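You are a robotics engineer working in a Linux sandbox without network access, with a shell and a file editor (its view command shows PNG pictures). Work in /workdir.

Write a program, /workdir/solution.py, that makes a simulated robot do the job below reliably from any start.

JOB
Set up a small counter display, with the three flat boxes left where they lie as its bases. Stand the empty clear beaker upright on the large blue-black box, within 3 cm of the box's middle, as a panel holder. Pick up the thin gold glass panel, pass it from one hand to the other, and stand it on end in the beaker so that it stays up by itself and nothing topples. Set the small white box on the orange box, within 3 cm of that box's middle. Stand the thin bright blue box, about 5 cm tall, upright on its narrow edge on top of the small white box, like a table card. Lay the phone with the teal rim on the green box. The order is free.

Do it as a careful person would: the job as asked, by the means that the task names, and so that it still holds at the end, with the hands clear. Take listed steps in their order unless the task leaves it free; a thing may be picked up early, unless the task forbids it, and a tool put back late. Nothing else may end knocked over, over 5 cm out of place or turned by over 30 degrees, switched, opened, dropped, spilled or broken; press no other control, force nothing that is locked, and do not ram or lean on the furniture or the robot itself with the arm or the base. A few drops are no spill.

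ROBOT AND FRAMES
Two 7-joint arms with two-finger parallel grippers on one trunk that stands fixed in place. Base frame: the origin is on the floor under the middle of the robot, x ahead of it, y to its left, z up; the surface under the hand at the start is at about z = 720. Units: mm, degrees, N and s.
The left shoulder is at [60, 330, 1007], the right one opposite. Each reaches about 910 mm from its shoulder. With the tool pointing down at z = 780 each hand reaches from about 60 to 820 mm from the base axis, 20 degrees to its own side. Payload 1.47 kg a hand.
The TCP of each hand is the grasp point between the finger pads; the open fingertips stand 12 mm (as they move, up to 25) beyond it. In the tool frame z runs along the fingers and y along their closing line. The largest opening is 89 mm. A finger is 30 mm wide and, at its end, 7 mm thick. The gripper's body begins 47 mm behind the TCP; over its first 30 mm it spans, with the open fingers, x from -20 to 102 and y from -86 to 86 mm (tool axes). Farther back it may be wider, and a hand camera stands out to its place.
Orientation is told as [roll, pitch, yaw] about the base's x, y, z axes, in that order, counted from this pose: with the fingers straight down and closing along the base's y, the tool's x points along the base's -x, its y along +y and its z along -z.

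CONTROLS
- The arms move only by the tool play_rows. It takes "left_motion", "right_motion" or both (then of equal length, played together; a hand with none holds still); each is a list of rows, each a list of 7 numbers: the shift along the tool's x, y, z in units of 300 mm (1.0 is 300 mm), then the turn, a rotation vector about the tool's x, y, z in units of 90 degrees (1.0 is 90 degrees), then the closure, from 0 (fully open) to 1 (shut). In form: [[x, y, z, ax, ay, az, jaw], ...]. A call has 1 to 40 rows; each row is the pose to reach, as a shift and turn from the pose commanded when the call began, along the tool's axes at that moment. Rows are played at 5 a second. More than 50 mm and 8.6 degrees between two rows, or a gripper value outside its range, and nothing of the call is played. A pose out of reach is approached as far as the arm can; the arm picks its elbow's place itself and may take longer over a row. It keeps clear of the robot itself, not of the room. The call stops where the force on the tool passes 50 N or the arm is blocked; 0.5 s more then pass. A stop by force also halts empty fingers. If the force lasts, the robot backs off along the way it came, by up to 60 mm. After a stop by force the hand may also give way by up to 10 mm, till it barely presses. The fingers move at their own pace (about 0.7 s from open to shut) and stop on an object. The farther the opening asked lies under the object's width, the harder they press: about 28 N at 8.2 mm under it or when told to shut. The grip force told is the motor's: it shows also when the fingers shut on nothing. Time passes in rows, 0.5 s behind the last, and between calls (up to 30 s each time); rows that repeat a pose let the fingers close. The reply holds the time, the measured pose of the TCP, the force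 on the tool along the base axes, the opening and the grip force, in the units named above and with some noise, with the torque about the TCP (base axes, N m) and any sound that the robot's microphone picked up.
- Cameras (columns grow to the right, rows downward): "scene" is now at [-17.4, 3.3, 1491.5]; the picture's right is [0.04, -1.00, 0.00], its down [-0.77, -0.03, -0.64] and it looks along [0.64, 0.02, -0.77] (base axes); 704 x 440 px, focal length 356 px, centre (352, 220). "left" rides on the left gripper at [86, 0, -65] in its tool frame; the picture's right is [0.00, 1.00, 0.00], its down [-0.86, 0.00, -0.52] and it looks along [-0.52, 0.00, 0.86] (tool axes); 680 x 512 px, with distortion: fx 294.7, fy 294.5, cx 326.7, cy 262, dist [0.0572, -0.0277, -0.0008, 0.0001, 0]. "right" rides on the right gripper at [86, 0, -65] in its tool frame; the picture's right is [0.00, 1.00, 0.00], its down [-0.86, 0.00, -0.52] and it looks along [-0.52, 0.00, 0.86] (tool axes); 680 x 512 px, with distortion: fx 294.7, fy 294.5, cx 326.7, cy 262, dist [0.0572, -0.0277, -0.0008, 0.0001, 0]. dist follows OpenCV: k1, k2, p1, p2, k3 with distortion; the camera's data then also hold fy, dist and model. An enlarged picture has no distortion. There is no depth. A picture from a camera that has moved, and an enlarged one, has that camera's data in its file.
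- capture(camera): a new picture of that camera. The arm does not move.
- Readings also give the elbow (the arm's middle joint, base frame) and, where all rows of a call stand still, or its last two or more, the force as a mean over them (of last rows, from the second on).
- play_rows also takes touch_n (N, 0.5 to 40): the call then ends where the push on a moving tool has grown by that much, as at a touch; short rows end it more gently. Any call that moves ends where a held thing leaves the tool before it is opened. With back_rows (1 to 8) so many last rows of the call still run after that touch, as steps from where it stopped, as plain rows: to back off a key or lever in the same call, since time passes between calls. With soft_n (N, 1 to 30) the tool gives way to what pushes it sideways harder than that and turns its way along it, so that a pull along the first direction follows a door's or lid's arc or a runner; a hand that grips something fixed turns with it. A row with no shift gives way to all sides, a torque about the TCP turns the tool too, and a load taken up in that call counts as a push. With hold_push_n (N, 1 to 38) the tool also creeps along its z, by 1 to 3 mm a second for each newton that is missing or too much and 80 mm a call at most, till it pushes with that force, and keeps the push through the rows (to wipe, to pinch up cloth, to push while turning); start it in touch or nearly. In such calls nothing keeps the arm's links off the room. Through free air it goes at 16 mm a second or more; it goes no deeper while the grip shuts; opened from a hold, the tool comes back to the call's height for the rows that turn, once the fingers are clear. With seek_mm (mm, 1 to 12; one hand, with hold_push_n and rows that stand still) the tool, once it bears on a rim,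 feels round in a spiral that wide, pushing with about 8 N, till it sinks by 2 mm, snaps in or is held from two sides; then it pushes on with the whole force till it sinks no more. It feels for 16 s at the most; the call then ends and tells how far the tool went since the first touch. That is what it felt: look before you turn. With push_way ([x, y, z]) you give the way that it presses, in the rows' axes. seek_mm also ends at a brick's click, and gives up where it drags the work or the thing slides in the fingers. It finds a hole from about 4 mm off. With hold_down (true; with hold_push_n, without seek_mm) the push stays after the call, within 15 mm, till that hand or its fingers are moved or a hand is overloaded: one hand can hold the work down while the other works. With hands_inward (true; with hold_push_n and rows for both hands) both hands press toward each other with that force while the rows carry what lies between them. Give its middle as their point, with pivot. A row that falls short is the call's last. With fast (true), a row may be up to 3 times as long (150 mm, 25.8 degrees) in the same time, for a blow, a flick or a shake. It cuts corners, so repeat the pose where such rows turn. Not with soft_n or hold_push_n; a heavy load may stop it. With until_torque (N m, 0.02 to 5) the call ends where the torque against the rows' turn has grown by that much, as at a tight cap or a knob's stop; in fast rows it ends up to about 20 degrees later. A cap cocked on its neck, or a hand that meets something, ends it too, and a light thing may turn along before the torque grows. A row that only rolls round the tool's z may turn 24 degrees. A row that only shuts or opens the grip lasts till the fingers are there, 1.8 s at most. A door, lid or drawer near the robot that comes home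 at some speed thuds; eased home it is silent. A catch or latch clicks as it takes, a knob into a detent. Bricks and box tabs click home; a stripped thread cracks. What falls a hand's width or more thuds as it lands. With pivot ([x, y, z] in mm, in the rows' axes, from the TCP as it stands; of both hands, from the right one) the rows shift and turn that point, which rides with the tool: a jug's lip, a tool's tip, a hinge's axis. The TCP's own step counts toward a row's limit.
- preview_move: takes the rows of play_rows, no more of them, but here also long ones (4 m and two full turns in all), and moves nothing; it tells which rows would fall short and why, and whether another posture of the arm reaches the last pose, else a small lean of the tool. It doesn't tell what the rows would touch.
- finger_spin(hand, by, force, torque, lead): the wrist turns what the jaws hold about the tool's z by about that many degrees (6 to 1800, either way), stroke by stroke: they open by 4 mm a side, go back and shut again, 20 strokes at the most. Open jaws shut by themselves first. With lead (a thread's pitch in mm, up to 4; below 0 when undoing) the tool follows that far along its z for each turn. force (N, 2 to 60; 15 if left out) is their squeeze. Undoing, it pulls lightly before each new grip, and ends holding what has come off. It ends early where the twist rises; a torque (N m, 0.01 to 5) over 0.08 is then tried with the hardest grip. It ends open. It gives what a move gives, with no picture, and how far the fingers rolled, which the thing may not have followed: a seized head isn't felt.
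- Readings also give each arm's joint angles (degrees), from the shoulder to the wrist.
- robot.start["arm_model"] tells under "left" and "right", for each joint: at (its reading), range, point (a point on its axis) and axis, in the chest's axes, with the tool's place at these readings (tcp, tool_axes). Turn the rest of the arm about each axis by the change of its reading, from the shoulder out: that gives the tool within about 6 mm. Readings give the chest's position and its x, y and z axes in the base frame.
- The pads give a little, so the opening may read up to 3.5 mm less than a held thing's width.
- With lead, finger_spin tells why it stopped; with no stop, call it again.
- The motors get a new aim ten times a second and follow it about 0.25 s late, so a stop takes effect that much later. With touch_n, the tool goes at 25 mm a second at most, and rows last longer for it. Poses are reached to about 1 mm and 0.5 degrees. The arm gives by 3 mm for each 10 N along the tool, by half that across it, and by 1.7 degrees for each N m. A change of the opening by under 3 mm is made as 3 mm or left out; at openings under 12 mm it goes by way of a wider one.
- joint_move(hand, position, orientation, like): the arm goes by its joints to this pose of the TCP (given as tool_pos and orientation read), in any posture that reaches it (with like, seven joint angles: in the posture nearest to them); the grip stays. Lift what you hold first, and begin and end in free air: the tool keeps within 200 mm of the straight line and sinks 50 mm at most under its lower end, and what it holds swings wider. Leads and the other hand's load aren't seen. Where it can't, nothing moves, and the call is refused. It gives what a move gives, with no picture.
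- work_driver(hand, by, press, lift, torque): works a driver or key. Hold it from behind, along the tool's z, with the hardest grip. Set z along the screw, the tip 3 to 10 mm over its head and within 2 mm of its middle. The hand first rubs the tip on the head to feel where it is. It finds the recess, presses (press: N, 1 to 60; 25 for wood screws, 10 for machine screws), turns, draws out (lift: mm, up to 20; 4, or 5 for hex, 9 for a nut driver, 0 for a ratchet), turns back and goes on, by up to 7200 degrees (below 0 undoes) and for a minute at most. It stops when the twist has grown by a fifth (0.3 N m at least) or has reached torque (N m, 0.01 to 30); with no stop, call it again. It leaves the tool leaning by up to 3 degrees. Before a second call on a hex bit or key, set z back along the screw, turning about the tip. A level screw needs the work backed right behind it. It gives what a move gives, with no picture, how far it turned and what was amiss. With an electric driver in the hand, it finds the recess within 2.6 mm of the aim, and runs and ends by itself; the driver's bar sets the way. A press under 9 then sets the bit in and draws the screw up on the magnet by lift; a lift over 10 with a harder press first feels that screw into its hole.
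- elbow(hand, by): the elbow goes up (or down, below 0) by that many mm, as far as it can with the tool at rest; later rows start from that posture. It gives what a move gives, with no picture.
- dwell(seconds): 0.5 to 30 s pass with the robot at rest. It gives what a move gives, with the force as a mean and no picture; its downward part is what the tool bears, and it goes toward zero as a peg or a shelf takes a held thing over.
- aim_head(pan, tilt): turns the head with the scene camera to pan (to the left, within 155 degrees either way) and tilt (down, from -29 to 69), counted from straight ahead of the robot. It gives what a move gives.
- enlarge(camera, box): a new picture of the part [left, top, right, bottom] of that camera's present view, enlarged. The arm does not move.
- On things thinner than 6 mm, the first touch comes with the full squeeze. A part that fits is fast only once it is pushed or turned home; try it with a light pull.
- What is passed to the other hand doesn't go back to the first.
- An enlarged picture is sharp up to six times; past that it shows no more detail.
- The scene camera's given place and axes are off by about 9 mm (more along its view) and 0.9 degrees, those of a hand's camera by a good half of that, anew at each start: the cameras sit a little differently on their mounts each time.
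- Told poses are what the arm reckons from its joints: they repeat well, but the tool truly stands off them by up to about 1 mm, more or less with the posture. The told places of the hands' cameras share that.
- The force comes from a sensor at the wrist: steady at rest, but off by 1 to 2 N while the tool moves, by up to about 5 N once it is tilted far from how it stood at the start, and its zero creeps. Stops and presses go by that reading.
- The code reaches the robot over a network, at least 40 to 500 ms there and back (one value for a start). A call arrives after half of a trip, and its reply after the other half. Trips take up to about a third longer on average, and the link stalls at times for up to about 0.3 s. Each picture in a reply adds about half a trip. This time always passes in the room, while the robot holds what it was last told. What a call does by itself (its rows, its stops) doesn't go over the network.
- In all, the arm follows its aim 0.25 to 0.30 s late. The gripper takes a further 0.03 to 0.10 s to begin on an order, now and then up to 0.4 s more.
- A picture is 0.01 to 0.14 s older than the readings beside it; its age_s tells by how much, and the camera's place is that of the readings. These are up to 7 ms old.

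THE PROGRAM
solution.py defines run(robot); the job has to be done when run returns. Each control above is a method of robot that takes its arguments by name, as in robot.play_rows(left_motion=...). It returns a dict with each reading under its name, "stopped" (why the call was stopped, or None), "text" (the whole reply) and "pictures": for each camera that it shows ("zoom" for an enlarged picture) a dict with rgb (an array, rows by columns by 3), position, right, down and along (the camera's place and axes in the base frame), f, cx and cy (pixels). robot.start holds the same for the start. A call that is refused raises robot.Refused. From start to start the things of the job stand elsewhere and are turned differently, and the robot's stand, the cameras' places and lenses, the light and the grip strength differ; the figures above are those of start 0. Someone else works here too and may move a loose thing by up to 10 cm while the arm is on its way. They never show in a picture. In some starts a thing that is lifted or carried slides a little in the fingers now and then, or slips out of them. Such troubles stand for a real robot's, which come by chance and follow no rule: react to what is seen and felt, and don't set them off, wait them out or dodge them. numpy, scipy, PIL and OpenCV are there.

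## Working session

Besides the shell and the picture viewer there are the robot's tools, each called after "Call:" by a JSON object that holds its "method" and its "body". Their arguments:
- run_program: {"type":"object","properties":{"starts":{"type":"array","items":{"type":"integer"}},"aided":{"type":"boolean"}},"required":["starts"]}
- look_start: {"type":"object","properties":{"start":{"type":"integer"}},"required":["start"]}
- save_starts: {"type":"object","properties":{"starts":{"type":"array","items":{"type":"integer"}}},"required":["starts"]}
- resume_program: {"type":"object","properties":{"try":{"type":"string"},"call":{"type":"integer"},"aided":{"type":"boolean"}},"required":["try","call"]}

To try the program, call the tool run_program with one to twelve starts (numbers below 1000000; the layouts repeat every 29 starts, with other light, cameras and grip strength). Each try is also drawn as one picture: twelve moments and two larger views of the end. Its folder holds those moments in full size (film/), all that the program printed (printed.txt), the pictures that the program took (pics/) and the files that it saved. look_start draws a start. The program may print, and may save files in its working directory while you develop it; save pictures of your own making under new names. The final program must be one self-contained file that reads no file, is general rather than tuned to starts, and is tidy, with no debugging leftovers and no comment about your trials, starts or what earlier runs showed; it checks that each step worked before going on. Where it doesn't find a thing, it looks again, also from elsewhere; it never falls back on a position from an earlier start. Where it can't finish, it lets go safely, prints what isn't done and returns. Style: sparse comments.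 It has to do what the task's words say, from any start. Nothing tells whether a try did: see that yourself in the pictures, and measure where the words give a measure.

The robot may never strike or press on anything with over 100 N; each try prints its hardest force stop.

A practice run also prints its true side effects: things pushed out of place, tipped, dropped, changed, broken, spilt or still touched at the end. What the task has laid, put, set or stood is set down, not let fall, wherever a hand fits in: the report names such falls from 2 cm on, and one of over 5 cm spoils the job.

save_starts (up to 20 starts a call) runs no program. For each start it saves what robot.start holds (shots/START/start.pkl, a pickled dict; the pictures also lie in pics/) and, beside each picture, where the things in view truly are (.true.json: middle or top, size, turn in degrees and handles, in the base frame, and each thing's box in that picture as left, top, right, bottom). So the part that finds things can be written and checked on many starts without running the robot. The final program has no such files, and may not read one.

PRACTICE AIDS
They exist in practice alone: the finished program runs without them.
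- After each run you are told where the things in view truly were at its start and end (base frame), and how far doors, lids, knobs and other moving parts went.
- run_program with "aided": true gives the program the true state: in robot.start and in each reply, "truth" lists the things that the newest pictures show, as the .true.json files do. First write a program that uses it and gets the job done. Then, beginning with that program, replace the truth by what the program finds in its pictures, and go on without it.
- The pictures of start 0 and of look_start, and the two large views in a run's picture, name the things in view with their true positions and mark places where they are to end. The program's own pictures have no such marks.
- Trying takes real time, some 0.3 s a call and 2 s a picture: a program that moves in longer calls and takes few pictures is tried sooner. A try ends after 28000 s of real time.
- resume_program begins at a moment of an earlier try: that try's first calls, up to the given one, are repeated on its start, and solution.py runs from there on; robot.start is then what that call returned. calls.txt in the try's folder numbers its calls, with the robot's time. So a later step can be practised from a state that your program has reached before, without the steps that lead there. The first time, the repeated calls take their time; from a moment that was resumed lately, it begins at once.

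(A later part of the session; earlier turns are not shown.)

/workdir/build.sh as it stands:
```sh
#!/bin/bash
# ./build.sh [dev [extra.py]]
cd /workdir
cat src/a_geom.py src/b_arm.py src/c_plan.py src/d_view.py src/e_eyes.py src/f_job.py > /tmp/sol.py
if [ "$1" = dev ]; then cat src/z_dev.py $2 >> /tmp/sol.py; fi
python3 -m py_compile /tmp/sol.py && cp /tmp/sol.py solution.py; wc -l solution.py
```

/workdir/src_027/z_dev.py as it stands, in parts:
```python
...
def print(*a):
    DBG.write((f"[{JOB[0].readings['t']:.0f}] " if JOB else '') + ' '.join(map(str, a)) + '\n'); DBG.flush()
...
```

Call:
{"method": "run_program", "body": {"starts": [229,230,231,232,233,234,235,236,237,238,239,240]}}

```text
start 229: the program ran to its end; ended at 401 s after 195 calls; force stops 0; side effects: none; picture: runs/027_start229/film.png
truly, at the start (base frame, mm): clear water beaker middle [540.0, -150.0, 778.0], turned 90.0 degrees; screen box middle [484.0, 6.0, 737.0], turned 135.0 degrees; gold glass back middle [780.0, -50.0, 816.0], turned 90.0 degrees; wipes box middle [720.0, 127.0, 733.0], turned -169.0 degrees; back cover box middle [510.0, 264.0, 732.0], turned 39.0 degrees; blue flux box middle [681.0, 335.0, 745.0], turned -84.0 degrees; teal phone middle [642.0, 59.0, 724.0], turned 1.0 degrees; battery box middle [540.0, -394.0, 731.0], turned 57.0 degrees
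truly, at the end (base frame, mm): clear water beaker middle [486.0, 6.0, 813.0], turned 146.0 degrees; screen box middle [484.0, 6.0, 737.0], turned 135.0 degrees; gold glass back middle [487.0, 7.0, 857.0], turned 27.0 degrees; wipes box middle [508.0, 265.0, 758.0], turned 39.0 degrees; back cover box middle [510.0, 264.0, 732.0], turned 39.0 degrees; blue flux box middle [509.0, 264.0, 796.0], turned -141.0 degrees; teal phone middle [538.0, -395.0, 746.0], turned 56.0 degrees; battery box middle [540.0, -394.0, 731.0], turned 57.0 degrees; red phone middle [550.0, 600.0, 724.0], turned 90.0 degrees
truly, parts that move: new phone battery pull tab turns from -9 (shut) to 180 (open) degrees: -9 at the start, -9 to -9 on the way, -9 at the end; ports drawer slides from 0 (shut) to 105 (open) mm: 0 at the start, 0 to 0 on the way, 0 at the end; charge key slides from 0 (shut) to 2 (open) mm: -0 at the start, -0 to -0 on the way, -0 at the end; alcohol pump dish slides from 0 (shut) to 4 (open) mm: -0 at the start, -0 to -0 on the way, -0 at the end; flat phone battery lead turns from -10 (shut) to 170 (open) degrees: -0.1 at the start, -0.1 to -0.1 on the way, -0.1 at the end; swivel cap turns from 0 (shut) to 360 (open) degrees: 0 at the start, 0 to 0 on the way, 0 at the end; brackets drawer slides from 0 (shut) to 105 (open) mm: 0 at the start, 0 to 0 on the way, 0 at the end; scrap drawer slides from 0 (shut) to 105 (open) mm: 0 at the start, 0 to 0 on the way, 0 at the end
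Setback: the panel slipped out of the right hand

start 230: the program ran to its end; ended at 314 s after 139 calls; force stops 0; side effects: none; picture: runs/027_start230/film.png
truly, at the start (base frame, mm): clear water beaker middle [540.0, -200.0, 778.0], turned 90.0 degrees; screen box middle [504.0, -7.0, 737.0], turned -14.0 degrees; gold glass back middle [780.0, -100.0, 816.0], turned 90.0 degrees; wipes box middle [773.0, 187.0, 733.0], turned 9.0 degrees; back cover box middle [495.0, 222.0, 732.0], turned -23.0 degrees; blue flux box middle [669.0, 323.0, 745.0], turned -47.0 degrees; teal phone middle [639.0, 73.0, 724.0], turned -11.0 degrees; battery box middle [495.0, -420.0, 731.0], turned 65.0 degrees
truly, at the end (base frame, mm): clear water beaker middle [505.0, -6.0, 813.0], turned 75.0 degrees; screen box middle [504.0, -7.0, 737.0], turned -14.0 degrees; gold glass back middle [505.0, -6.0, 857.0], turned 57.0 degrees; wipes box middle [496.0, 226.0, 758.0], turned -114.0 degrees; back cover box middle [495.0, 222.0, 732.0], turned -23.0 degrees; blue flux box middle [496.0, 226.0, 796.0], turned -113.0 degrees; teal phone middle [493.0, -419.0, 746.0], turned 65.0 degrees; battery box middle [495.0, -420.0, 731.0], turned 65.0 degrees; red phone middle [550.0, 550.0, 724.0], turned 90.0 degrees
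truly, parts that move: new phone battery pull tab turns from -9 (shut) to 180 (open) degrees: -9 at the start, -9 to -9 on the way, -9 at the end; ports drawer slides from 0 (shut) to 105 (open) mm: 0 at the start, 0 to 0 on the way, 0 at the end; brackets drawer slides from 0 (shut) to 105 (open) mm: 0 at the start, 0 to 0 on the way, 0 at the end; alcohol pump dish slides from 0 (shut) to 4 (open) mm: -0 at the start, -0 to -0 on the way, -0 at the end; charge key slides from 0 (shut) to 2 (open) mm: -0 at the start, -0 to -0 on the way, -0 at the end; new phone battery lead turns from -10 (shut) to 170 (open) degrees: -0.1 at the start, -0.1 to -0.1 on the way, -0.1 at the end; scrap drawer slides from 0 (shut) to 105 (open) mm: 0 at the start, 0 to 0 on the way, 0 at the end; cameras drawer slides from 0 (shut) to 105 (open) mm: 0 at the start, 0 to 0 on the way, 0 at the end

start 231: the program ran to its end; ended at 337 s after 145 calls; force stops 0; side effects: none; picture: runs/027_start231/film.png
truly, at the start (base frame, mm): clear water beaker middle [490.0, -200.0, 778.0], turned 90.0 degrees; screen box middle [479.0, -58.0, 737.0], turned 97.0 degrees; gold glass back middle [730.0, -100.0, 816.0], turned 90.0 degrees; wipes box middle [650.0, 190.0, 733.0], turned 90.0 degrees; back cover box middle [513.0, 217.0, 732.0], turned -97.0 degrees; blue flux box middle [658.0, 345.0, 745.0], turned 108.0 degrees; teal phone middle [756.0, 67.0, 724.0], turned 148.0 degrees; battery box middle [492.0, -353.0, 731.0], turned 109.0 degrees
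truly, at the end (base frame, mm): clear water beaker middle [478.0, -57.0, 813.0], turned 7.0 degrees; screen box middle [479.0, -58.0, 737.0], turned 97.0 degrees; gold glass back middle [477.0, -57.0, 857.0], turned -168.0 degrees; wipes box middle [512.0, 218.0, 758.0], turned 83.0 degrees; back cover box middle [513.0, 217.0, 732.0], turned -97.0 degrees; blue flux box middle [512.0, 218.0, 796.0], turned 83.0 degrees; teal phone middle [493.0, -352.0, 746.0], turned 64.0 degrees; battery box middle [492.0, -353.0, 731.0], turned 109.0 degrees; red phone middle [500.0, 550.0, 724.0], turned 90.0 degrees
truly, parts that move: new phone battery pull tab turns from -9 (shut) to 180 (open) degrees: -9 at the start, -9 to -9 on the way, -9 at the end; ports drawer slides from 0 (shut) to 105 (open) mm: 0 at the start, 0 to 0 on the way, 0 at the end; brackets drawer slides from 0 (shut) to 105 (open) mm: 0 at the start, 0 to 0 on the way, 0 at the end; scrap drawer slides from 0 (shut) to 105 (open) mm: 0 at the start, 0 to 0 on the way, 0 at the end; new phone battery lead turns from -10 (shut) to 170 (open) degrees: -0.1 at the start, -0.1 to -0.1 on the way, -0.1 at the end; alcohol pump dish slides from 0 (shut) to 4 (open) mm: -0 at the start, -0 to -0 on the way, -0 at the end; cameras drawer slides from 0 (shut) to 105 (open) mm: 0 at the start, 0 to 0 on the way, 0 at the end; trays drawer slides from 0 (shut) to 105 (open) mm: 0 at the start, 0 to 0 on the way, 0 at the end

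start 232: the program ran to its end; ended at 389 s after 198 calls; force stops 0; side effects: none; picture: runs/027_start232/film.png
truly, at the start (base frame, mm): clear water beaker middle [490.0, -150.0, 778.0], turned 90.0 degrees; screen box middle [503.0, 10.0, 737.0], turned -29.0 degrees; gold glass back middle [730.0, -50.0, 816.0], turned 90.0 degrees; wipes box middle [650.0, 269.0, 733.0], turned -74.0 degrees; back cover box middle [433.0, 334.0, 732.0], turned 25.0 degrees; blue flux box middle [604.0, 388.0, 745.0], turned -52.0 degrees; teal phone middle [735.0, 63.0, 724.0], turned -99.0 degrees; battery box middle [514.0, -360.0, 731.0], turned 20.0 degrees
truly, at the end (base frame, mm): clear water beaker middle [503.0, 10.0, 813.0], turned 106.0 degrees; screen box middle [503.0, 10.0, 737.0], turned -29.0 degrees; gold glass back middle [504.0, 10.0, 857.0], turned -24.0 degrees; wipes box middle [431.0, 335.0, 758.0], turned -65.0 degrees; back cover box middle [433.0, 334.0, 732.0], turned 25.0 degrees; blue flux box middle [431.0, 334.0, 796.0], turned -65.0 degrees; teal phone middle [514.0, -361.0, 746.0], turned -160.0 degrees; battery box middle [514.0, -360.0, 731.0], turned 20.0 degrees; red phone middle [500.0, 600.0, 724.0], turned 90.0 degrees; charge key middle [666.0, -575.0, 742.0], slid to -0.0 (shut 0.0, open 2.0)
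truly, parts that move: charge key slides from 0 (shut) to 2 (open) mm: -0 at the start, -0 to -0 on the way, -0 at the end; new phone battery pull tab turns from -9 (shut) to 180 (open) degrees: -9 at the start, -9 to -9 on the way, -9 at the end; ports drawer slides from 0 (shut) to 105 (open) mm: 0 at the start, 0 to 0 on the way, 0 at the end; brackets drawer slides from 0 (shut) to 105 (open) mm: 0 at the start, 0 to 0 on the way, 0 at the end; new phone battery lead turns from -10 (shut) to 170 (open) degrees: -0.1 at the start, -0.1 to -0.1 on the way, -0.1 at the end; alcohol pump dish slides from 0 (shut) to 4 (open) mm: -0 at the start, -0 to -0 on the way, -0 at the end; flat phone battery lead turns from -10 (shut) to 170 (open) degrees: -0.1 at the start, -0.1 to -0.1 on the way, -0.1 at the end; scrap drawer slides from 0 (shut) to 105 (open) mm: 0 at the start, 0 to 0 on the way, 0 at the end
Setback: the phone slipped out of the left hand

start 233: the program ran to its end; ended at 278 s after 139 calls; force stops 0; side effects: none; picture: runs/027_start233/film.png
truly, at the start (base frame, mm): clear water beaker middle [490.0, -100.0, 778.0], turned 90.0 degrees; screen box middle [427.0, 106.0, 737.0], turned -126.0 degrees; gold glass back middle [730.0, 0.0, 816.0], turned 90.0 degrees; wipes box middle [693.0, 253.0, 733.0], turned -42.0 degrees; back cover box middle [548.0, 354.0, 732.0], turned -168.0 degrees; blue flux box middle [752.0, 438.0, 745.0], turned -22.0 degrees; teal phone middle [701.0, 114.0, 724.0], turned -76.0 degrees; battery box middle [475.0, -327.0, 731.0], turned -143.0 degrees; black circuit board middle [700.0, -115.0, 721.0], turned 82.0 degrees; cotton bud pot middle [730.0, 0.0, 767.0], turned 90.0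 degrees; gold phone middle [705.0, -250.0, 723.0], turned -180.0 degrees
truly, at the end (base frame, mm): clear water beaker middle [426.0, 106.0, 813.0], turned 144.0 degrees; screen box middle [427.0, 106.0, 737.0], turned -126.0 degrees; gold glass back middle [427.0, 107.0, 857.0], turned 35.0 degrees; wipes box middle [547.0, 355.0, 758.0], turned 11.0 degrees; back cover box middle [548.0, 354.0, 732.0], turned -168.0 degrees; blue flux box middle [547.0, 356.0, 796.0], turned 11.0 degrees; teal phone middle [475.0, -328.0, 746.0], turned -158.0 degrees; battery box middle [475.0, -327.0, 731.0], turned -143.0 degrees; red phone middle [500.0, 650.0, 724.0], turned 90.0 degrees; charge key middle [666.0, -525.0, 742.0], slid to -0.0 (shut 0.0, open 2.0)
truly, parts that move: charge key slides from 0 (shut) to 2 (open) mm: -0 at the start, -0 to -0 on the way, -0 at the end; new phone battery pull tab turns from -9 (shut) to 180 (open) degrees: -9 at the start, -9 to -9 on the way, -9 at the end; ports drawer slides from 0 (shut) to 105 (open) mm: 0 at the start, 0 to 0 on the way, 0 at the end; new phone battery lead turns from -10 (shut) to 170 (open) degrees: -0.1 at the start, -0.1 to -0.1 on the way, -0.1 at the end; alcohol pump dish slides from 0 (shut) to 4 (open) mm: -0 at the start, -0 to -0 on the way, -0 at the end; flat phone battery lead turns from -10 (shut) to 170 (open) degrees: -0.1 at the start, -0.1 to -0.1 on the way, -0.1 at the end; brackets drawer slides from 0 (shut) to 105 (open) mm: 0 at the start, 0 to 0 on the way, 0 at the end; scrap drawer slides from 0 (shut) to 105 (open) mm: 0 at the start, 0 to 0 on the way, 0 at the end

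start 234: the program ran to its end; ended at 307 s after 137 calls; force stops 0; side effects: none; picture: runs/027_start234/film.png
truly, at the start (base frame, mm): clear water beaker middle [540.0, -150.0, 778.0], turned 90.0 degrees; screen box middle [506.0, 92.0, 737.0], turned -5.0 degrees; gold glass back middle [780.0, -50.0, 816.0], turned 90.0 degrees; wipes box middle [703.0, 278.0, 733.0], turned 86.0 degrees; back cover box middle [466.0, 325.0, 732.0], turned -9.0 degrees; blue flux box middle [694.0, 353.0, 745.0], turned 140.0 degrees; teal phone middle [734.0, 124.0, 724.0], turned -70.0 degrees; battery box middle [484.0, -303.0, 731.0], turned -132.0 degrees
truly, at the end (base frame, mm): clear water beaker middle [506.0, 89.0, 813.0], turned 85.0 degrees; screen box middle [506.0, 92.0, 737.0], turned -5.0 degrees; gold glass back middle [506.0, 88.0, 857.0], turned -77.0 degrees; wipes box middle [465.0, 325.0, 758.0], turned 171.0 degrees; back cover box middle [466.0, 325.0, 732.0], turned -9.0 degrees; blue flux box middle [466.0, 326.0, 796.0], turned 81.0 degrees; teal phone middle [485.0, -304.0, 746.0], turned -132.0 degrees; battery box middle [484.0, -303.0, 731.0], turned -132.0 degrees; red phone middle [550.0, 600.0, 724.0], turned 90.0 degrees
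truly, parts that move: new phone battery pull tab turns from -9 (shut) to 180 (open) degrees: -9 at the start, -9 to -9 on the way, -9 at the end; ports drawer slides from 0 (shut) to 105 (open) mm: 0 at the start, 0 to 0 on the way, 0 at the end; charge key slides from 0 (shut) to 2 (open) mm: -0 at the start, -0 to -0 on the way, -0 at the end; alcohol pump dish slides from 0 (shut) to 4 (open) mm: -0 at the start, -0 to -0 on the way, -0 at the end; flat phone battery lead turns from -10 (shut) to 170 (open) degrees: -0.1 at the start, -0.1 to -0.1 on the way, -0.1 at the end; brackets drawer slides from 0 (shut) to 105 (open) mm: 0 at the start, 0 to 0 on the way, 0 at the end; scrap drawer slides from 0 (shut) to 105 (open) mm: 0 at the start, 0 to 0 on the way, 0 at the end; new phone battery lead turns from -10 (shut) to 170 (open) degrees: -0.1 at the start, -0.1 to -0.1 on the way, -0.1 at the end

start 235: the program ran to its end; ended at 255 s after 131 calls; force stops 0; side effects: none; picture: runs/027_start235/film.png
truly, at the start (base frame, mm): clear water beaker middle [390.0, -200.0, 778.0], turned 90.0 degrees; screen box middle [315.0, 63.0, 737.0], turned -15.0 degrees; gold glass back middle [630.0, -100.0, 816.0], turned 90.0 degrees; wipes box middle [574.0, 235.0, 733.0], turned 143.0 degrees; back cover box middle [395.0, 284.0, 732.0], turned 145.0 degrees; blue flux box middle [623.0, 334.0, 745.0], turned 104.0 degrees; teal phone middle [684.0, 136.0, 724.0], turned 178.0 degrees; battery box middle [436.0, -374.0, 731.0], turned -124.0 degrees; cotton bud pot middle [630.0, -100.0, 767.0], turned 90.0 degrees; black circuit board middle [600.0, -215.0, 721.0], turned 82.0 degrees; gold phone middle [605.0, -350.0, 723.0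], turned -180.0 degrees
truly, at the end (base frame, mm): clear water beaker middle [308.0, 61.0, 813.0], turned 89.0 degrees; screen box middle [315.0, 63.0, 737.0], turned -15.0 degrees; gold glass back middle [310.0, 61.0, 857.0], turned 13.0 degrees; wipes box middle [393.0, 285.0, 758.0], turned 145.0 degrees; back cover box middle [395.0, 284.0, 732.0], turned 145.0 degrees; blue flux box middle [393.0, 284.0, 796.0], turned 54.0 degrees; teal phone middle [435.0, -375.0, 746.0], turned -154.0 degrees; battery box middle [436.0, -374.0, 731.0], turned -124.0 degrees; red phone middle [400.0, 550.0, 724.0], turned 90.0 degrees; charge key middle [566.0, -625.0, 742.0], slid to -0.0 (shut 0.0, open 2.0); battery charger middle [605.0, -580.0, 732.0], turned -90.0 degrees; blue circuit board middle [590.0, 610.0, 721.0], turned 102.0 degrees; gold phone middle [605.0, -350.0, 723.0], turned -180.0 degrees
truly, parts that move: charge key slides from 0 (shut) to 2 (open) mm: -0 at the start, -0 to -0 on the way, -0 at the end; alcohol pump dish slides from 0 (shut) to 4 (open) mm: -0 at the start, -0 to -0 on the way, -0 at the end; new phone battery pull tab turns from -9 (shut) to 180 (open) degrees: -9 at the start, -9 to -9 on the way, -9 at the end; ports drawer slides from 0 (shut) to 105 (open) mm: 0 at the start, 0 to 0 on the way, 0 at the end; brackets drawer slides from 0 (shut) to 105 (open) mm: 0 at the start, 0 to 0 on the way, 0 at the end; scrap drawer slides from 0 (shut) to 105 (open) mm: 0 at the start, 0 to 0 on the way, 0 at the end; new phone battery lead turns from -10 (shut) to 170 (open) degrees: -0.1 at the start, -0.1 to -0.1 on the way, -0.1 at the end; cameras drawer slides from 0 (shut) to 105 (open) mm: 0 at the start, 0 to 0 on the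 way, 0 at the end

start 236: the program ran to its end; ended at 326 s after 153 calls; force stops 0; side effects: none; picture: runs/027_start236/film.png
truly, at the start (base frame, mm): clear water beaker middle [490.0, -150.0, 778.0], turned 90.0 degrees; screen box middle [495.0, 16.0, 737.0], turned 153.0 degrees; gold glass back middle [730.0, -50.0, 816.0], turned 90.0 degrees; wipes box middle [748.0, 209.0, 733.0], turned 161.0 degrees; back cover box middle [526.0, 301.0, 732.0], turned -28.0 degrees; blue flux box middle [753.0, 341.0, 745.0], turned -108.0 degrees; teal phone middle [704.0, 78.0, 724.0], turned 112.0 degrees; battery box middle [518.0, -399.0, 731.0], turned -113.0 degrees
truly, at the end (base frame, mm): clear water beaker middle [492.0, 17.0, 813.0], turned 109.0 degrees; screen box middle [495.0, 16.0, 737.0], turned 153.0 degrees; gold glass back middle [494.0, 17.0, 857.0], turned -8.0 degrees; wipes box middle [527.0, 304.0, 758.0], turned 62.0 degrees; back cover box middle [526.0, 301.0, 732.0], turned -28.0 degrees; blue flux box middle [527.0, 302.0, 796.0], turned 152.0 degrees; teal phone middle [519.0, -402.0, 746.0], turned 67.0 degrees; battery box middle [518.0, -399.0, 731.0], turned -113.0 degrees; red phone middle [500.0, 600.0, 724.0], turned 90.0 degrees; charge key middle [666.0, -575.0, 742.0], slid to -0.0 (shut 0.0, open 2.0)
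truly, parts that move: charge key slides from 0 (shut) to 2 (open) mm: -0 at the start, -0 to -0 on the way, -0 at the end; new phone battery pull tab turns from -9 (shut) to 180 (open) degrees: -9 at the start, -9 to -9 on the way, -9 at the end; ports drawer slides from 0 (shut) to 105 (open) mm: 0 at the start, 0 to 0 on the way, 0 at the end; brackets drawer slides from 0 (shut) to 105 (open) mm: 0 at the start, 0 to 0 on the way, 0 at the end; new phone battery lead turns from -10 (shut) to 170 (open) degrees: -0.1 at the start, -0.1 to -0.1 on the way, -0.1 at the end; alcohol pump dish slides from 0 (shut) to 4 (open) mm: -0 at the start, -0 to -0 on the way, -0 at the end; flat phone battery lead turns from -10 (shut) to 170 (open) degrees: -0.1 at the start, -0.1 to -0.1 on the way, -0.1 at the end; old phone battery pull tab turns from -9 (shut) to 180 (open) degrees: -9 at the start, -9 to -9 on the way, -9 at the end

start 237: the program ran to its end; ended at 262 s after 137 calls; force stops 0; side effects: none; picture: runs/027_start237/film.png
truly, at the start (base frame, mm): clear water beaker middle [540.0, -150.0, 778.0], turned 90.0 degrees; screen box middle [498.0, 2.0, 737.0], turned 59.0 degrees; gold glass back middle [780.0, -50.0, 816.0], turned 90.0 degrees; wipes box middle [651.0, 281.0, 733.0], turned 6.0 degrees; back cover box middle [522.0, 327.0, 732.0], turned -143.0 degrees; blue flux box middle [703.0, 373.0, 745.0], turned -66.0 degrees; teal phone middle [619.0, 168.0, 724.0], turned 92.0 degrees; battery box middle [487.0, -316.0, 731.0], turned -61.0 degrees
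truly, at the end (base frame, mm): clear water beaker middle [498.0, 2.0, 813.0], turned 149.0 degrees; screen box middle [498.0, 2.0, 737.0], turned 59.0 degrees; gold glass back middle [499.0, 2.0, 857.0], turned 7.0 degrees; wipes box middle [522.0, 327.0, 758.0], turned 36.0 degrees; back cover box middle [522.0, 327.0, 732.0], turned -143.0 degrees; blue flux box middle [523.0, 327.0, 796.0], turned 36.0 degrees; teal phone middle [485.0, -316.0, 746.0], turned -61.0 degrees; battery box middle [487.0, -316.0, 731.0], turned -61.0 degrees; red phone middle [550.0, 600.0, 724.0], turned 90.0 degrees
truly, parts that move: new phone battery pull tab turns from -9 (shut) to 180 (open) degrees: -9 at the start, -9 to -9 on the way, -9 at the end; ports drawer slides from 0 (shut) to 105 (open) mm: 0 at the start, 0 to 0 on the way, 0 at the end; charge key slides from 0 (shut) to 2 (open) mm: -0 at the start, -0 to -0 on the way, -0 at the end; alcohol pump dish slides from 0 (shut) to 4 (open) mm: -0 at the start, -0 to -0 on the way, -0 at the end; brackets drawer slides from 0 (shut) to 105 (open) mm: 0 at the start, 0 to 0 on the way, 0 at the end; scrap drawer slides from 0 (shut) to 105 (open) mm: 0 at the start, 0 to 0 on the way, 0 at the end; cameras drawer slides from 0 (shut) to 105 (open) mm: 0 at the start, 0 to 0 on the way, 0 at the end; screws drawer slides from 0 (shut) to 105 (open) mm: 0 at the start, 0 to 0 on the way, 0 at the end

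start 238: the program ran to its end; ended at 315 s after 137 calls; force stops 0; side effects: none; picture: runs/027_start238/film.png
truly, at the start (base frame, mm): clear water beaker middle [540.0, -100.0, 778.0], turned 90.0 degrees; screen box middle [552.0, 125.0, 737.0], turned -89.0 degrees; gold glass back middle [780.0, 0.0, 816.0], turned 90.0 degrees; wipes box middle [805.0, 322.0, 733.0], turned 152.0 degrees; back cover box middle [591.0, 407.0, 732.0], turned -158.0 degrees; blue flux box middle [735.0, 448.0, 745.0], turned 82.0 degrees; teal phone middle [733.0, 172.0, 724.0], turned 36.0 degrees; battery box middle [488.0, -236.0, 731.0], turned -150.0 degrees
truly, at the end (base frame, mm): clear water beaker middle [553.0, 126.0, 813.0], turned 13.0 degrees; screen box middle [552.0, 125.0, 737.0], turned -89.0 degrees; gold glass back middle [553.0, 126.0, 857.0], turned -112.0 degrees; wipes box middle [592.0, 410.0, 758.0], turned -158.0 degrees; back cover box middle [591.0, 407.0, 732.0], turned -158.0 degrees; blue flux box middle [590.0, 409.0, 796.0], turned 21.0 degrees; teal phone middle [488.0, -236.0, 746.0], turned 30.0 degrees; battery box middle [488.0, -236.0, 731.0], turned -150.0 degrees; red phone middle [550.0, 650.0, 724.0], turned 90.0 degrees
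truly, parts that move: new phone battery pull tab turns from -9 (shut) to 180 (open) degrees: -9 at the start, -9 to -9 on the way, -9 at the end; charge key slides from 0 (shut) to 2 (open) mm: -0 at the start, -0 to -0 on the way, -0 at the end; alcohol pump dish slides from 0 (shut) to 4 (open) mm: -0 at the start, -0 to -0 on the way, -0 at the end; flat phone battery lead turns from -10 (shut) to 170 (open) degrees: -0.1 at the start, -0.1 to -0.1 on the way, -0.1 at the end; ports drawer slides from 0 (shut) to 105 (open) mm: 0 at the start, 0 to 0 on the way, 0 at the end; brackets drawer slides from 0 (shut) to 105 (open) mm: 0 at the start, 0 to 0 on the way, 0 at the end; scrap drawer slides from 0 (shut) to 105 (open) mm: 0 at the start, 0 to 0 on the way, 0 at the end; new phone battery lead turns from -10 (shut) to 170 (open) degrees: -0.1 at the start, -0.1 to -0.1 on the way, -0.1 at the end

start 239: the program ran to its end; ended at 376 s after 192 calls; force stops 0; side effects: none; picture: runs/027_start239/film.png
truly, at the start (base frame, mm): clear water beaker middle [540.0, -150.0, 778.0], turned 90.0 degrees; screen box middle [573.0, 64.0, 737.0], turned -34.0 degrees; gold glass back middle [780.0, -50.0, 816.0], turned 90.0 degrees; wipes box middle [724.0, 221.0, 733.0], turned -80.0 degrees; back cover box middle [557.0, 361.0, 732.0], turned -174.0 degrees; blue flux box middle [670.0, 397.0, 745.0], turned -27.0 degrees; teal phone middle [809.0, 98.0, 724.0], turned 18.0 degrees; battery box middle [519.0, -333.0, 731.0], turned -171.0 degrees
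truly, at the end (base frame, mm): clear water beaker middle [576.0, 62.0, 813.0], turned 56.0 degrees; screen box middle [573.0, 64.0, 737.0], turned -34.0 degrees; gold glass back middle [576.0, 62.0, 857.0], turned -17.0 degrees; wipes box middle [556.0, 363.0, 758.0], turned -175.0 degrees; back cover box middle [557.0, 361.0, 732.0], turned -174.0 degrees; blue flux box middle [558.0, 365.0, 796.0], turned -175.0 degrees; teal phone middle [517.0, -338.0, 746.0], turned -6.0 degrees; battery box middle [519.0, -333.0, 731.0], turned -171.0 degrees; red phone middle [550.0, 600.0, 724.0], turned 90.0 degrees
truly, parts that move: new phone battery pull tab turns from -9 (shut) to 180 (open) degrees: -9 at the start, -9 to -9 on the way, -9 at the end; charge key slides from 0 (shut) to 2 (open) mm: -0 at the start, -0 to -0 on the way, -0 at the end; alcohol pump dish slides from 0 (shut) to 4 (open) mm: -0 at the start, -0 to -0 on the way, -0 at the end; ports drawer slides from 0 (shut) to 105 (open) mm: 0 at the start, 0 to 0 on the way, 0 at the end; brackets drawer slides from 0 (shut) to 105 (open) mm: 0 at the start, 0 to 0 on the way, 0 at the end; scrap drawer slides from 0 (shut) to 105 (open) mm: 0 at the start, 0 to 0 on the way, 0 at the end; trays drawer slides from 0 (shut) to 105 (open) mm: 0 at the start, 0 to 0 on the way, 0 at the end; cameras drawer slides from 0 (shut) to 105 (open) mm: 0 at the start, 0 to 0 on the way, 0 at the end
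Setback: the panel slipped out of the right hand

start 240: the program ran to its end; ended at 297 s after 146 calls; force stops 0; side effects: none; picture: runs/027_start240/film.png
truly, at the start (base frame, mm): clear water beaker middle [540.0, -150.0, 778.0], turned 90.0 degrees; screen box middle [485.0, 97.0, 737.0], turned 49.0 degrees; gold glass back middle [780.0, -50.0, 816.0], turned 90.0 degrees; wipes box middle [713.0, 284.0, 733.0], turned -119.0 degrees; back cover box middle [468.0, 308.0, 732.0], turned 138.0 degrees; blue flux box middle [640.0, 346.0, 745.0], turned 1.0 degrees; teal phone middle [742.0, 93.0, 724.0], turned -14.0 degrees; battery box middle [557.0, -302.0, 731.0], turned -99.0 degrees
truly, at the end (base frame, mm): clear water beaker middle [486.0, 96.0, 813.0], turned 140.0 degrees; screen box middle [485.0, 97.0, 737.0], turned 49.0 degrees; gold glass back middle [487.0, 95.0, 857.0], turned -10.0 degrees; wipes box middle [467.0, 310.0, 758.0], turned -42.0 degrees; back cover box middle [468.0, 308.0, 732.0], turned 138.0 degrees; blue flux box middle [468.0, 310.0, 796.0], turned -132.0 degrees; teal phone middle [556.0, -303.0, 746.0], turned 66.0 degrees; battery box middle [557.0, -302.0, 731.0], turned -99.0 degrees; red phone middle [550.0, 600.0, 724.0], turned 90.0 degrees
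truly, parts that move: new phone battery pull tab turns from -9 (shut) to 180 (open) degrees: -9 at the start, -9 to -9 on the way, -9 at the end; ports drawer slides from 0 (shut) to 105 (open) mm: 0 at the start, 0 to 0 on the way, 0 at the end; charge key slides from 0 (shut) to 2 (open) mm: -0 at the start, -0 to -0 on the way, -0 at the end; alcohol pump dish slides from 0 (shut) to 4 (open) mm: -0 at the start, -0 to -0 on the way, -0 at the end; brackets drawer slides from 0 (shut) to 105 (open) mm: 0 at the start, 0 to 0 on the way, 0 at the end; scrap drawer slides from 0 (shut) to 105 (open) mm: 0 at the start, 0 to 0 on the way, 0 at the end; heat dial turns from 0 (shut) to 270 (open) degrees: 0 at the start, 0 to 0 on the way, 0 at the end
```

```bash
cd /workdir; md5sum solution.py final_027.py; for n in 229 232 239; do echo "== $n"; cat runs/027_start$n/printed.txt | cut -c1-160; done; ls runs/027_start229 runs/027_start229/film | head -30; head -5 runs/027_start229/calls.txt | cut -c1-200
```

```text
fdf613ca73cf21f4cb15c910aab435b5  solution.py
fdf613ca73cf21f4cb15c910aab435b5  final_027.py
== 229
Setback: the panel slipped out of the right hand
== 232
Setback: the phone slipped out of the left hand
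== 239
Setback: the panel slipped out of the right hand
runs/027_start229:
calls.txt
film
film.png
pics
printed.txt
solution.py

runs/027_start229/film:
00_0s.png
01_18s.png
02_44s.png
03_61s.png
04_96s.png
05_115s.png
06_149s.png
07_179s.png
08_233s.png
09_277s.png
10_344s.png
11_401s.png
1 1.2 s aim_head
2 6.6 s play_rows
3 10.7 s play_rows
4 12.2 s joint_move
5 14.3 s play_rows
```

View /workdir/runs/027_start229/film.png

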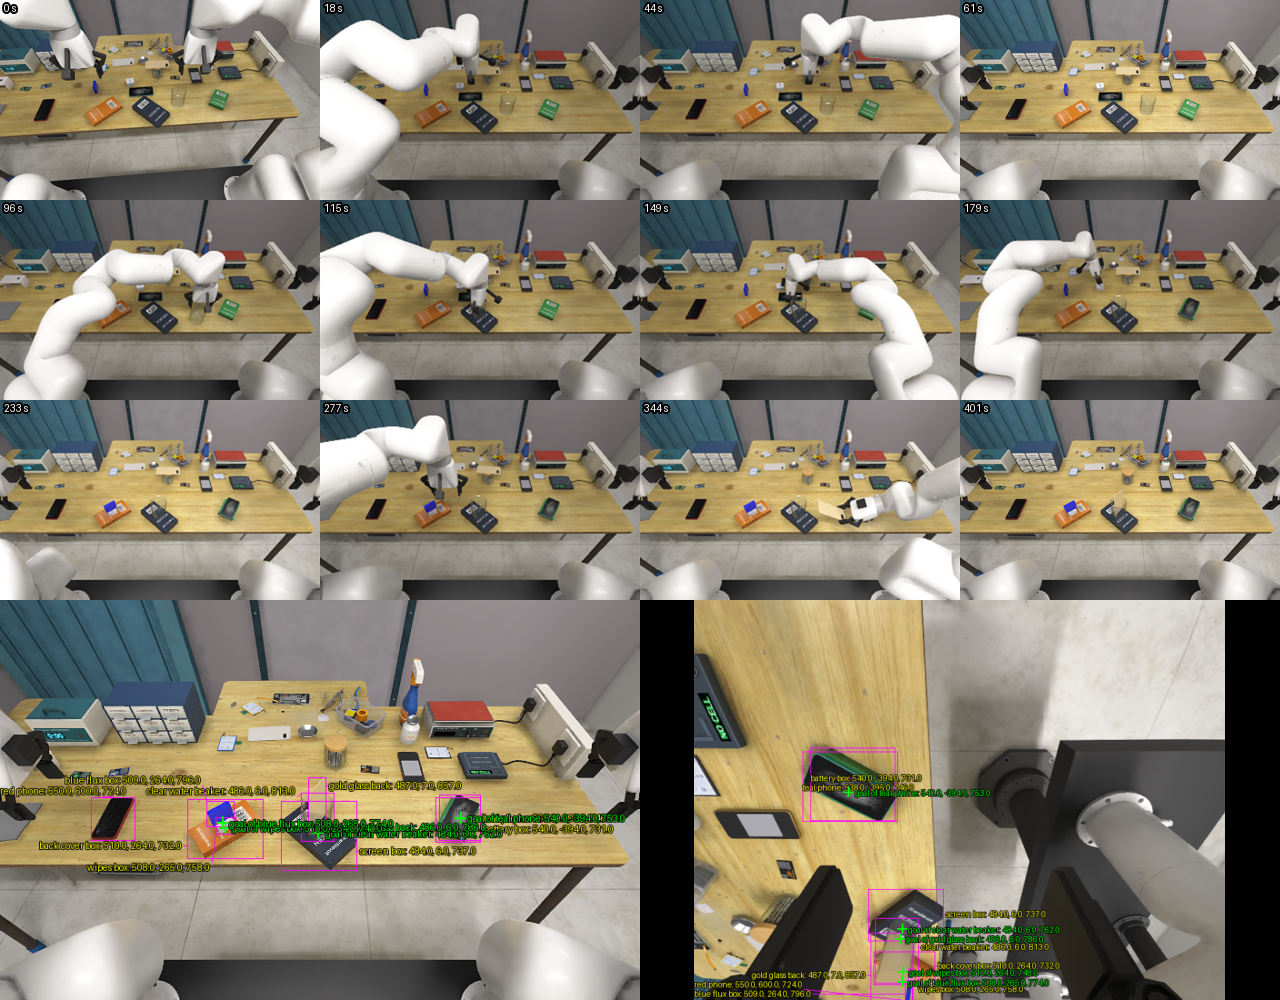

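View /workdir/runs/027_start239/film.png

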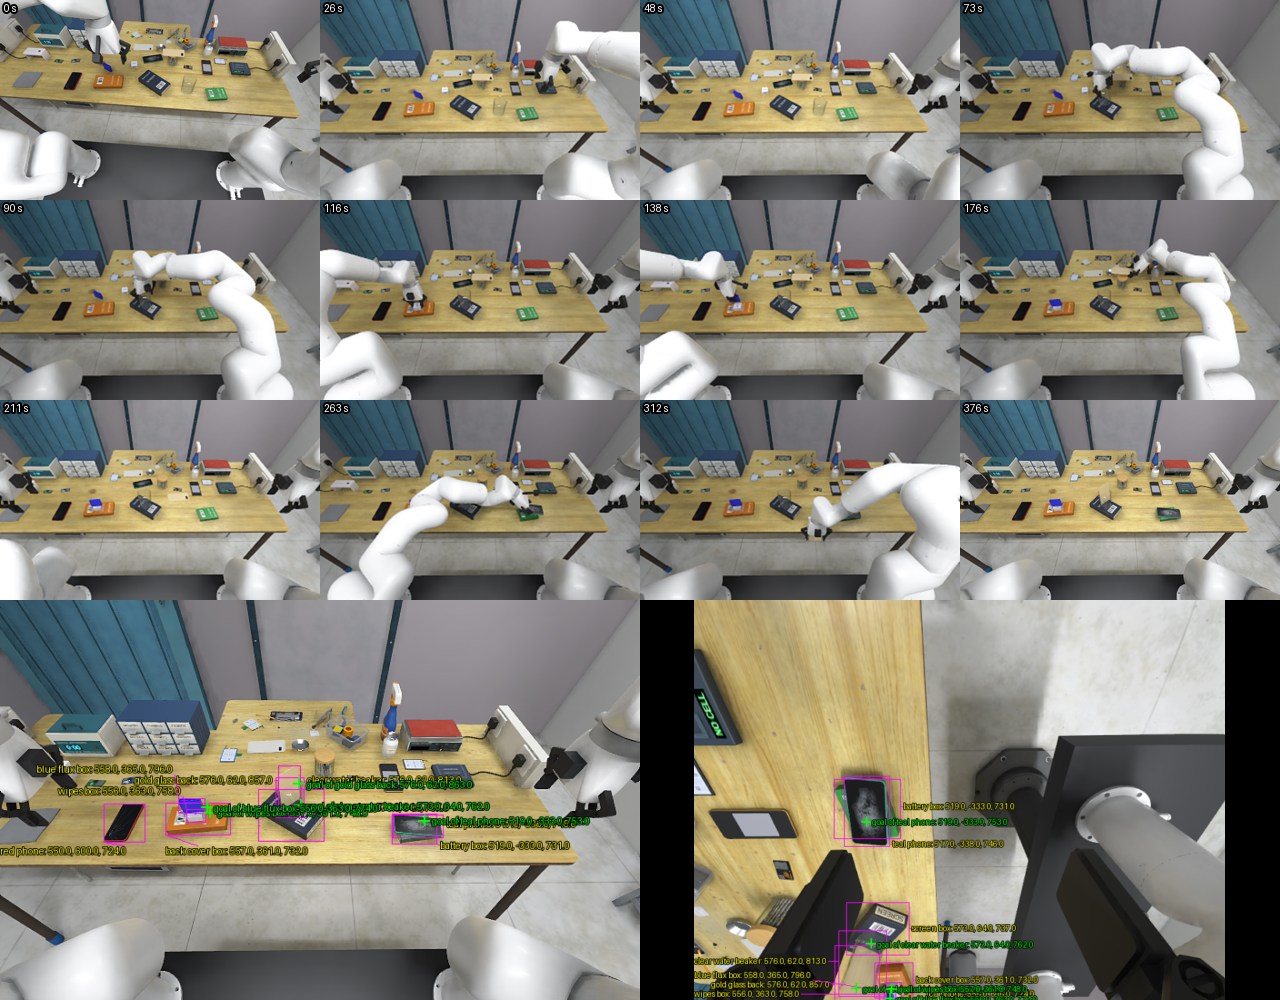

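```bash
cd /workdir; python3 - <<'E'
import glob,cv2,numpy as np,os
rows=[]
for n in (229,239):
    fs=sorted(glob.glob(f'runs/027_start{n}/pics/*.png'))
    print(n,len(fs),[os.path.basename(f) for f in fs[-14:]])
    ims=[]
    for f in fs[-12:]:
        im=cv2.resize(cv2.imread(f),(240,165)); cv2.putText(im,f"{n} "+os.path.basename(f)[:-4],(3,14),0,.45,(255,0,255),1); ims.append(im)
    rows+=[np.hstack(ims[:6]),np.hstack(ims[6:])]
cv2.imwrite('v/m.png',np.vstack(rows))
E
```

```text
229 56 ['186_zoom.png', '187_zoom.png', '190_right.png', '203_zoom.png', '204_left.png', '205_right.png', '215_left.png', '216_zoom.png', '224_left.png', '225_zoom.png', '228_zoom.png', '229_zoom.png', '230_left.png', '231_right.png']
239 60 ['187_left.png', '188_right.png', '190_right.png', '199_zoom.png', '200_left.png', '201_right.png', '213_left.png', '214_zoom.png', '222_left.png', '223_zoom.png', '226_zoom.png', '227_zoom.png', '228_left.png', '229_right.png']
```

View /workdir/v/m.png

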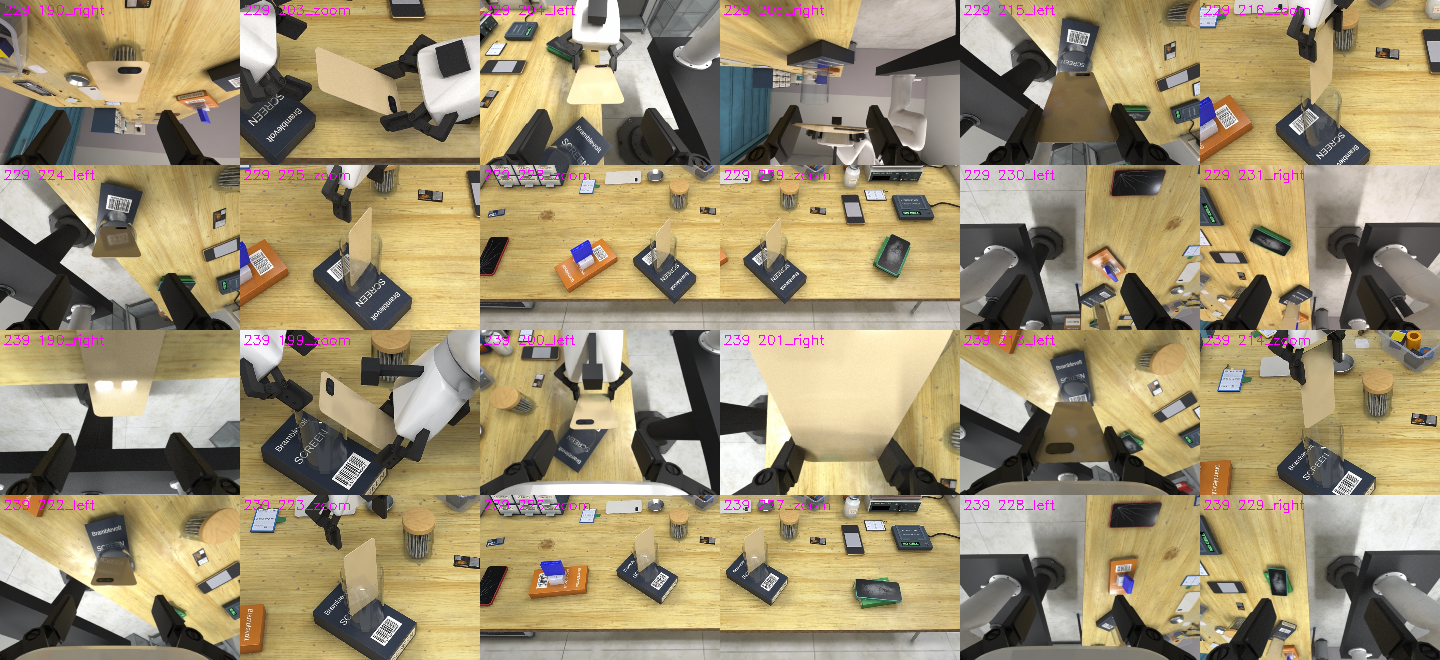

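```bash
cd /workdir; diff -r src src_027 && echo same sources; ./build.sh dev extra.py
```

```text
same sources
1668 solution.py
```

Call:
{"method": "run_program", "body": {"starts": [32,35,39], "aided": true}}

```text
start 32: the program ran to its end; ended at 481 s after 209 calls; force stops 0; side effects: none; picture: runs/028_start32/film.png
truly, at the start (base frame, mm): clear water beaker middle [390.0, -200.0, 778.0], turned 90.0 degrees; screen box middle [315.0, 63.0, 737.0], turned -15.0 degrees; gold glass back middle [630.0, -100.0, 816.0], turned 90.0 degrees; wipes box middle [574.0, 235.0, 733.0], turned 143.0 degrees; back cover box middle [395.0, 284.0, 732.0], turned 145.0 degrees; blue flux box middle [623.0, 334.0, 745.0], turned 104.0 degrees; teal phone middle [684.0, 136.0, 724.0], turned 178.0 degrees; battery box middle [436.0, -374.0, 731.0], turned -124.0 degrees
truly, at the end (base frame, mm): clear water beaker middle [315.0, 62.0, 813.0], turned 92.0 degrees; screen box middle [314.0, 63.0, 737.0], turned -15.0 degrees; gold glass back middle [315.0, 61.0, 857.0], turned -81.0 degrees; wipes box middle [394.0, 284.0, 758.0], turned 145.0 degrees; back cover box middle [395.0, 284.0, 732.0], turned 145.0 degrees; blue flux box middle [395.0, 284.0, 796.0], turned 56.0 degrees; teal phone middle [440.0, -375.0, 746.0], turned 25.0 degrees; battery box middle [436.0, -374.0, 731.0], turned -124.0 degrees; red phone middle [400.0, 550.0, 724.0], turned 90.0 degrees; charge key middle [566.0, -625.0, 742.0], slid to -0.0 (shut 0.0, open 2.0); battery charger middle [605.0, -580.0, 732.0], turned -90.0 degrees; blue circuit board middle [590.0, 610.0, 721.0], turned 102.0 degrees; gold phone middle [605.0, -350.0, 723.0],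 turned -180.0 degrees
truly, parts that move: charge key slides from 0 (shut) to 2 (open) mm: -0 at the start, -0 to -0 on the way, -0 at the end; new phone battery pull tab turns from -9 (shut) to 180 (open) degrees: -9 at the start, -9 to -9 on the way, -9 at the end; ports drawer slides from 0 (shut) to 105 (open) mm: 0 at the start, 0 to 0 on the way, 0 at the end; brackets drawer slides from 0 (shut) to 105 (open) mm: 0 at the start, 0 to 0 on the way, 0 at the end; scrap drawer slides from 0 (shut) to 105 (open) mm: 0 at the start, 0 to 0 on the way, 0 at the end; new phone battery lead turns from -10 (shut) to 170 (open) degrees: -0.1 at the start, -0.1 to -0.1 on the way, -0.1 at the end; cameras drawer slides from 0 (shut) to 105 (open) mm: 0 at the start, 0 to 0 on the way, 0 at the end; alcohol pump dish slides from 0 (shut) to 4 (open) mm: -0 at the start, -0 to -0 on the way, -0 at the end

start 35: the program ran to its end; ended at 535 s after 231 calls; force stops 0; side effects: none; picture: runs/028_start35/film.png
truly, at the start (base frame, mm): clear water beaker middle [540.0, -100.0, 778.0], turned 90.0 degrees; screen box middle [552.0, 125.0, 737.0], turned -89.0 degrees; gold glass back middle [780.0, 0.0, 816.0], turned 90.0 degrees; wipes box middle [805.0, 322.0, 733.0], turned 152.0 degrees; back cover box middle [591.0, 407.0, 732.0], turned -158.0 degrees; blue flux box middle [735.0, 448.0, 745.0], turned 82.0 degrees; teal phone middle [733.0, 172.0, 724.0], turned 36.0 degrees; battery box middle [488.0, -236.0, 731.0], turned -150.0 degrees; cotton bud pot middle [780.0, 0.0, 767.0], turned 90.0 degrees; black circuit board middle [750.0, -115.0, 721.0], turned 82.0 degrees
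truly, at the end (base frame, mm): clear water beaker middle [553.0, 124.0, 813.0], turned 1.0 degrees; screen box middle [552.0, 125.0, 737.0], turned -89.0 degrees; gold glass back middle [556.0, 126.0, 857.0], turned -143.0 degrees; wipes box middle [593.0, 409.0, 758.0], turned -158.0 degrees; back cover box middle [591.0, 407.0, 732.0], turned -158.0 degrees; blue flux box middle [592.0, 409.0, 796.0], turned 22.0 degrees; teal phone middle [489.0, -237.0, 746.0], turned 30.0 degrees; battery box middle [488.0, -236.0, 731.0], turned -150.0 degrees; red phone middle [550.0, 650.0, 724.0], turned 90.0 degrees
truly, parts that move: new phone battery pull tab turns from -9 (shut) to 180 (open) degrees: -9 at the start, -9 to -9 on the way, -9 at the end; charge key slides from 0 (shut) to 2 (open) mm: -0 at the start, -0 to -0 on the way, -0 at the end; alcohol pump dish slides from 0 (shut) to 4 (open) mm: -0 at the start, -0 to -0 on the way, -0 at the end; flat phone battery lead turns from -10 (shut) to 170 (open) degrees: -0.1 at the start, -0.1 to -0.1 on the way, -0.1 at the end; ports drawer slides from 0 (shut) to 105 (open) mm: 0 at the start, 0 to 0 on the way, 0 at the end; brackets drawer slides from 0 (shut) to 105 (open) mm: 0 at the start, 0 to 0 on the way, 0 at the end; scrap drawer slides from 0 (shut) to 105 (open) mm: 0 at the start, 0 to 0 on the way, 0 at the end; new phone battery lead turns from -10 (shut) to 170 (open) degrees: -0.1 at the start, -0.1 to -0.1 on the way, -0.1 at the end

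start 39: the program ran to its end; ended at 466 s after 221 calls; force stops 0; side effects: none; picture: runs/028_start39/film.png
truly, at the start (base frame, mm): clear water beaker middle [540.0, -250.0, 778.0], turned 90.0 degrees; screen box middle [540.0, -75.0, 737.0], turned 143.0 degrees; gold glass back middle [780.0, -150.0, 816.0], turned 90.0 degrees; wipes box middle [700.0, 115.0, 733.0], turned -94.0 degrees; back cover box middle [486.0, 150.0, 732.0], turned -174.0 degrees; blue flux box middle [713.0, 318.0, 745.0], turned 84.0 degrees; teal phone middle [721.0, -19.0, 724.0], turned 164.0 degrees; battery box middle [570.0, -375.0, 731.0], turned -103.0 degrees
truly, at the end (base frame, mm): clear water beaker middle [542.0, -75.0, 813.0], turned 53.0 degrees; screen box middle [540.0, -75.0, 737.0], turned 143.0 degrees; gold glass back middle [543.0, -74.0, 857.0], turned -103.0 degrees; wipes box middle [487.0, 149.0, 758.0], turned 97.0 degrees; back cover box middle [486.0, 150.0, 732.0], turned -174.0 degrees; blue flux box middle [486.0, 149.0, 796.0], turned -173.0 degrees; teal phone middle [573.0, -374.0, 746.0], turned -103.0 degrees; battery box middle [570.0, -375.0, 731.0], turned -103.0 degrees; red phone middle [550.0, 500.0, 724.0], turned 90.0 degrees
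truly, parts that move: new phone battery pull tab turns from -9 (shut) to 180 (open) degrees: -9 at the start, -9 to -9 on the way, -9 at the end; ports drawer slides from 0 (shut) to 105 (open) mm: 0 at the start, 0 to 0 on the way, 0 at the end; brackets drawer slides from 0 (shut) to 105 (open) mm: 0 at the start, 0 to 0 on the way, 0 at the end; scrap drawer slides from 0 (shut) to 105 (open) mm: 0 at the start, 0 to 0 on the way, 0 at the end; alcohol pump dish slides from 0 (shut) to 4 (open) mm: -0 at the start, -0 to -0 on the way, -0 at the end; new phone battery lead turns from -10 (shut) to 170 (open) degrees: -0.1 at the start, -0.1 to -0.1 on the way, -0.1 at the end; cameras drawer slides from 0 (shut) to 105 (open) mm: 0 at the start, 0 to 0 on the way, 0 at the end; trays drawer slides from 0 (shut) to 105 (open) mm: 0 at the start, 0 to 0 on the way, 0 at the end
```

```bash
cd /workdir; ./build.sh; md5sum solution.py final_027.py; cmp solution.py final_027.py && echo identical
```

```text
1529 solution.py
fdf613ca73cf21f4cb15c910aab435b5  solution.py
fdf613ca73cf21f4cb15c910aab435b5  final_027.py
identical
```

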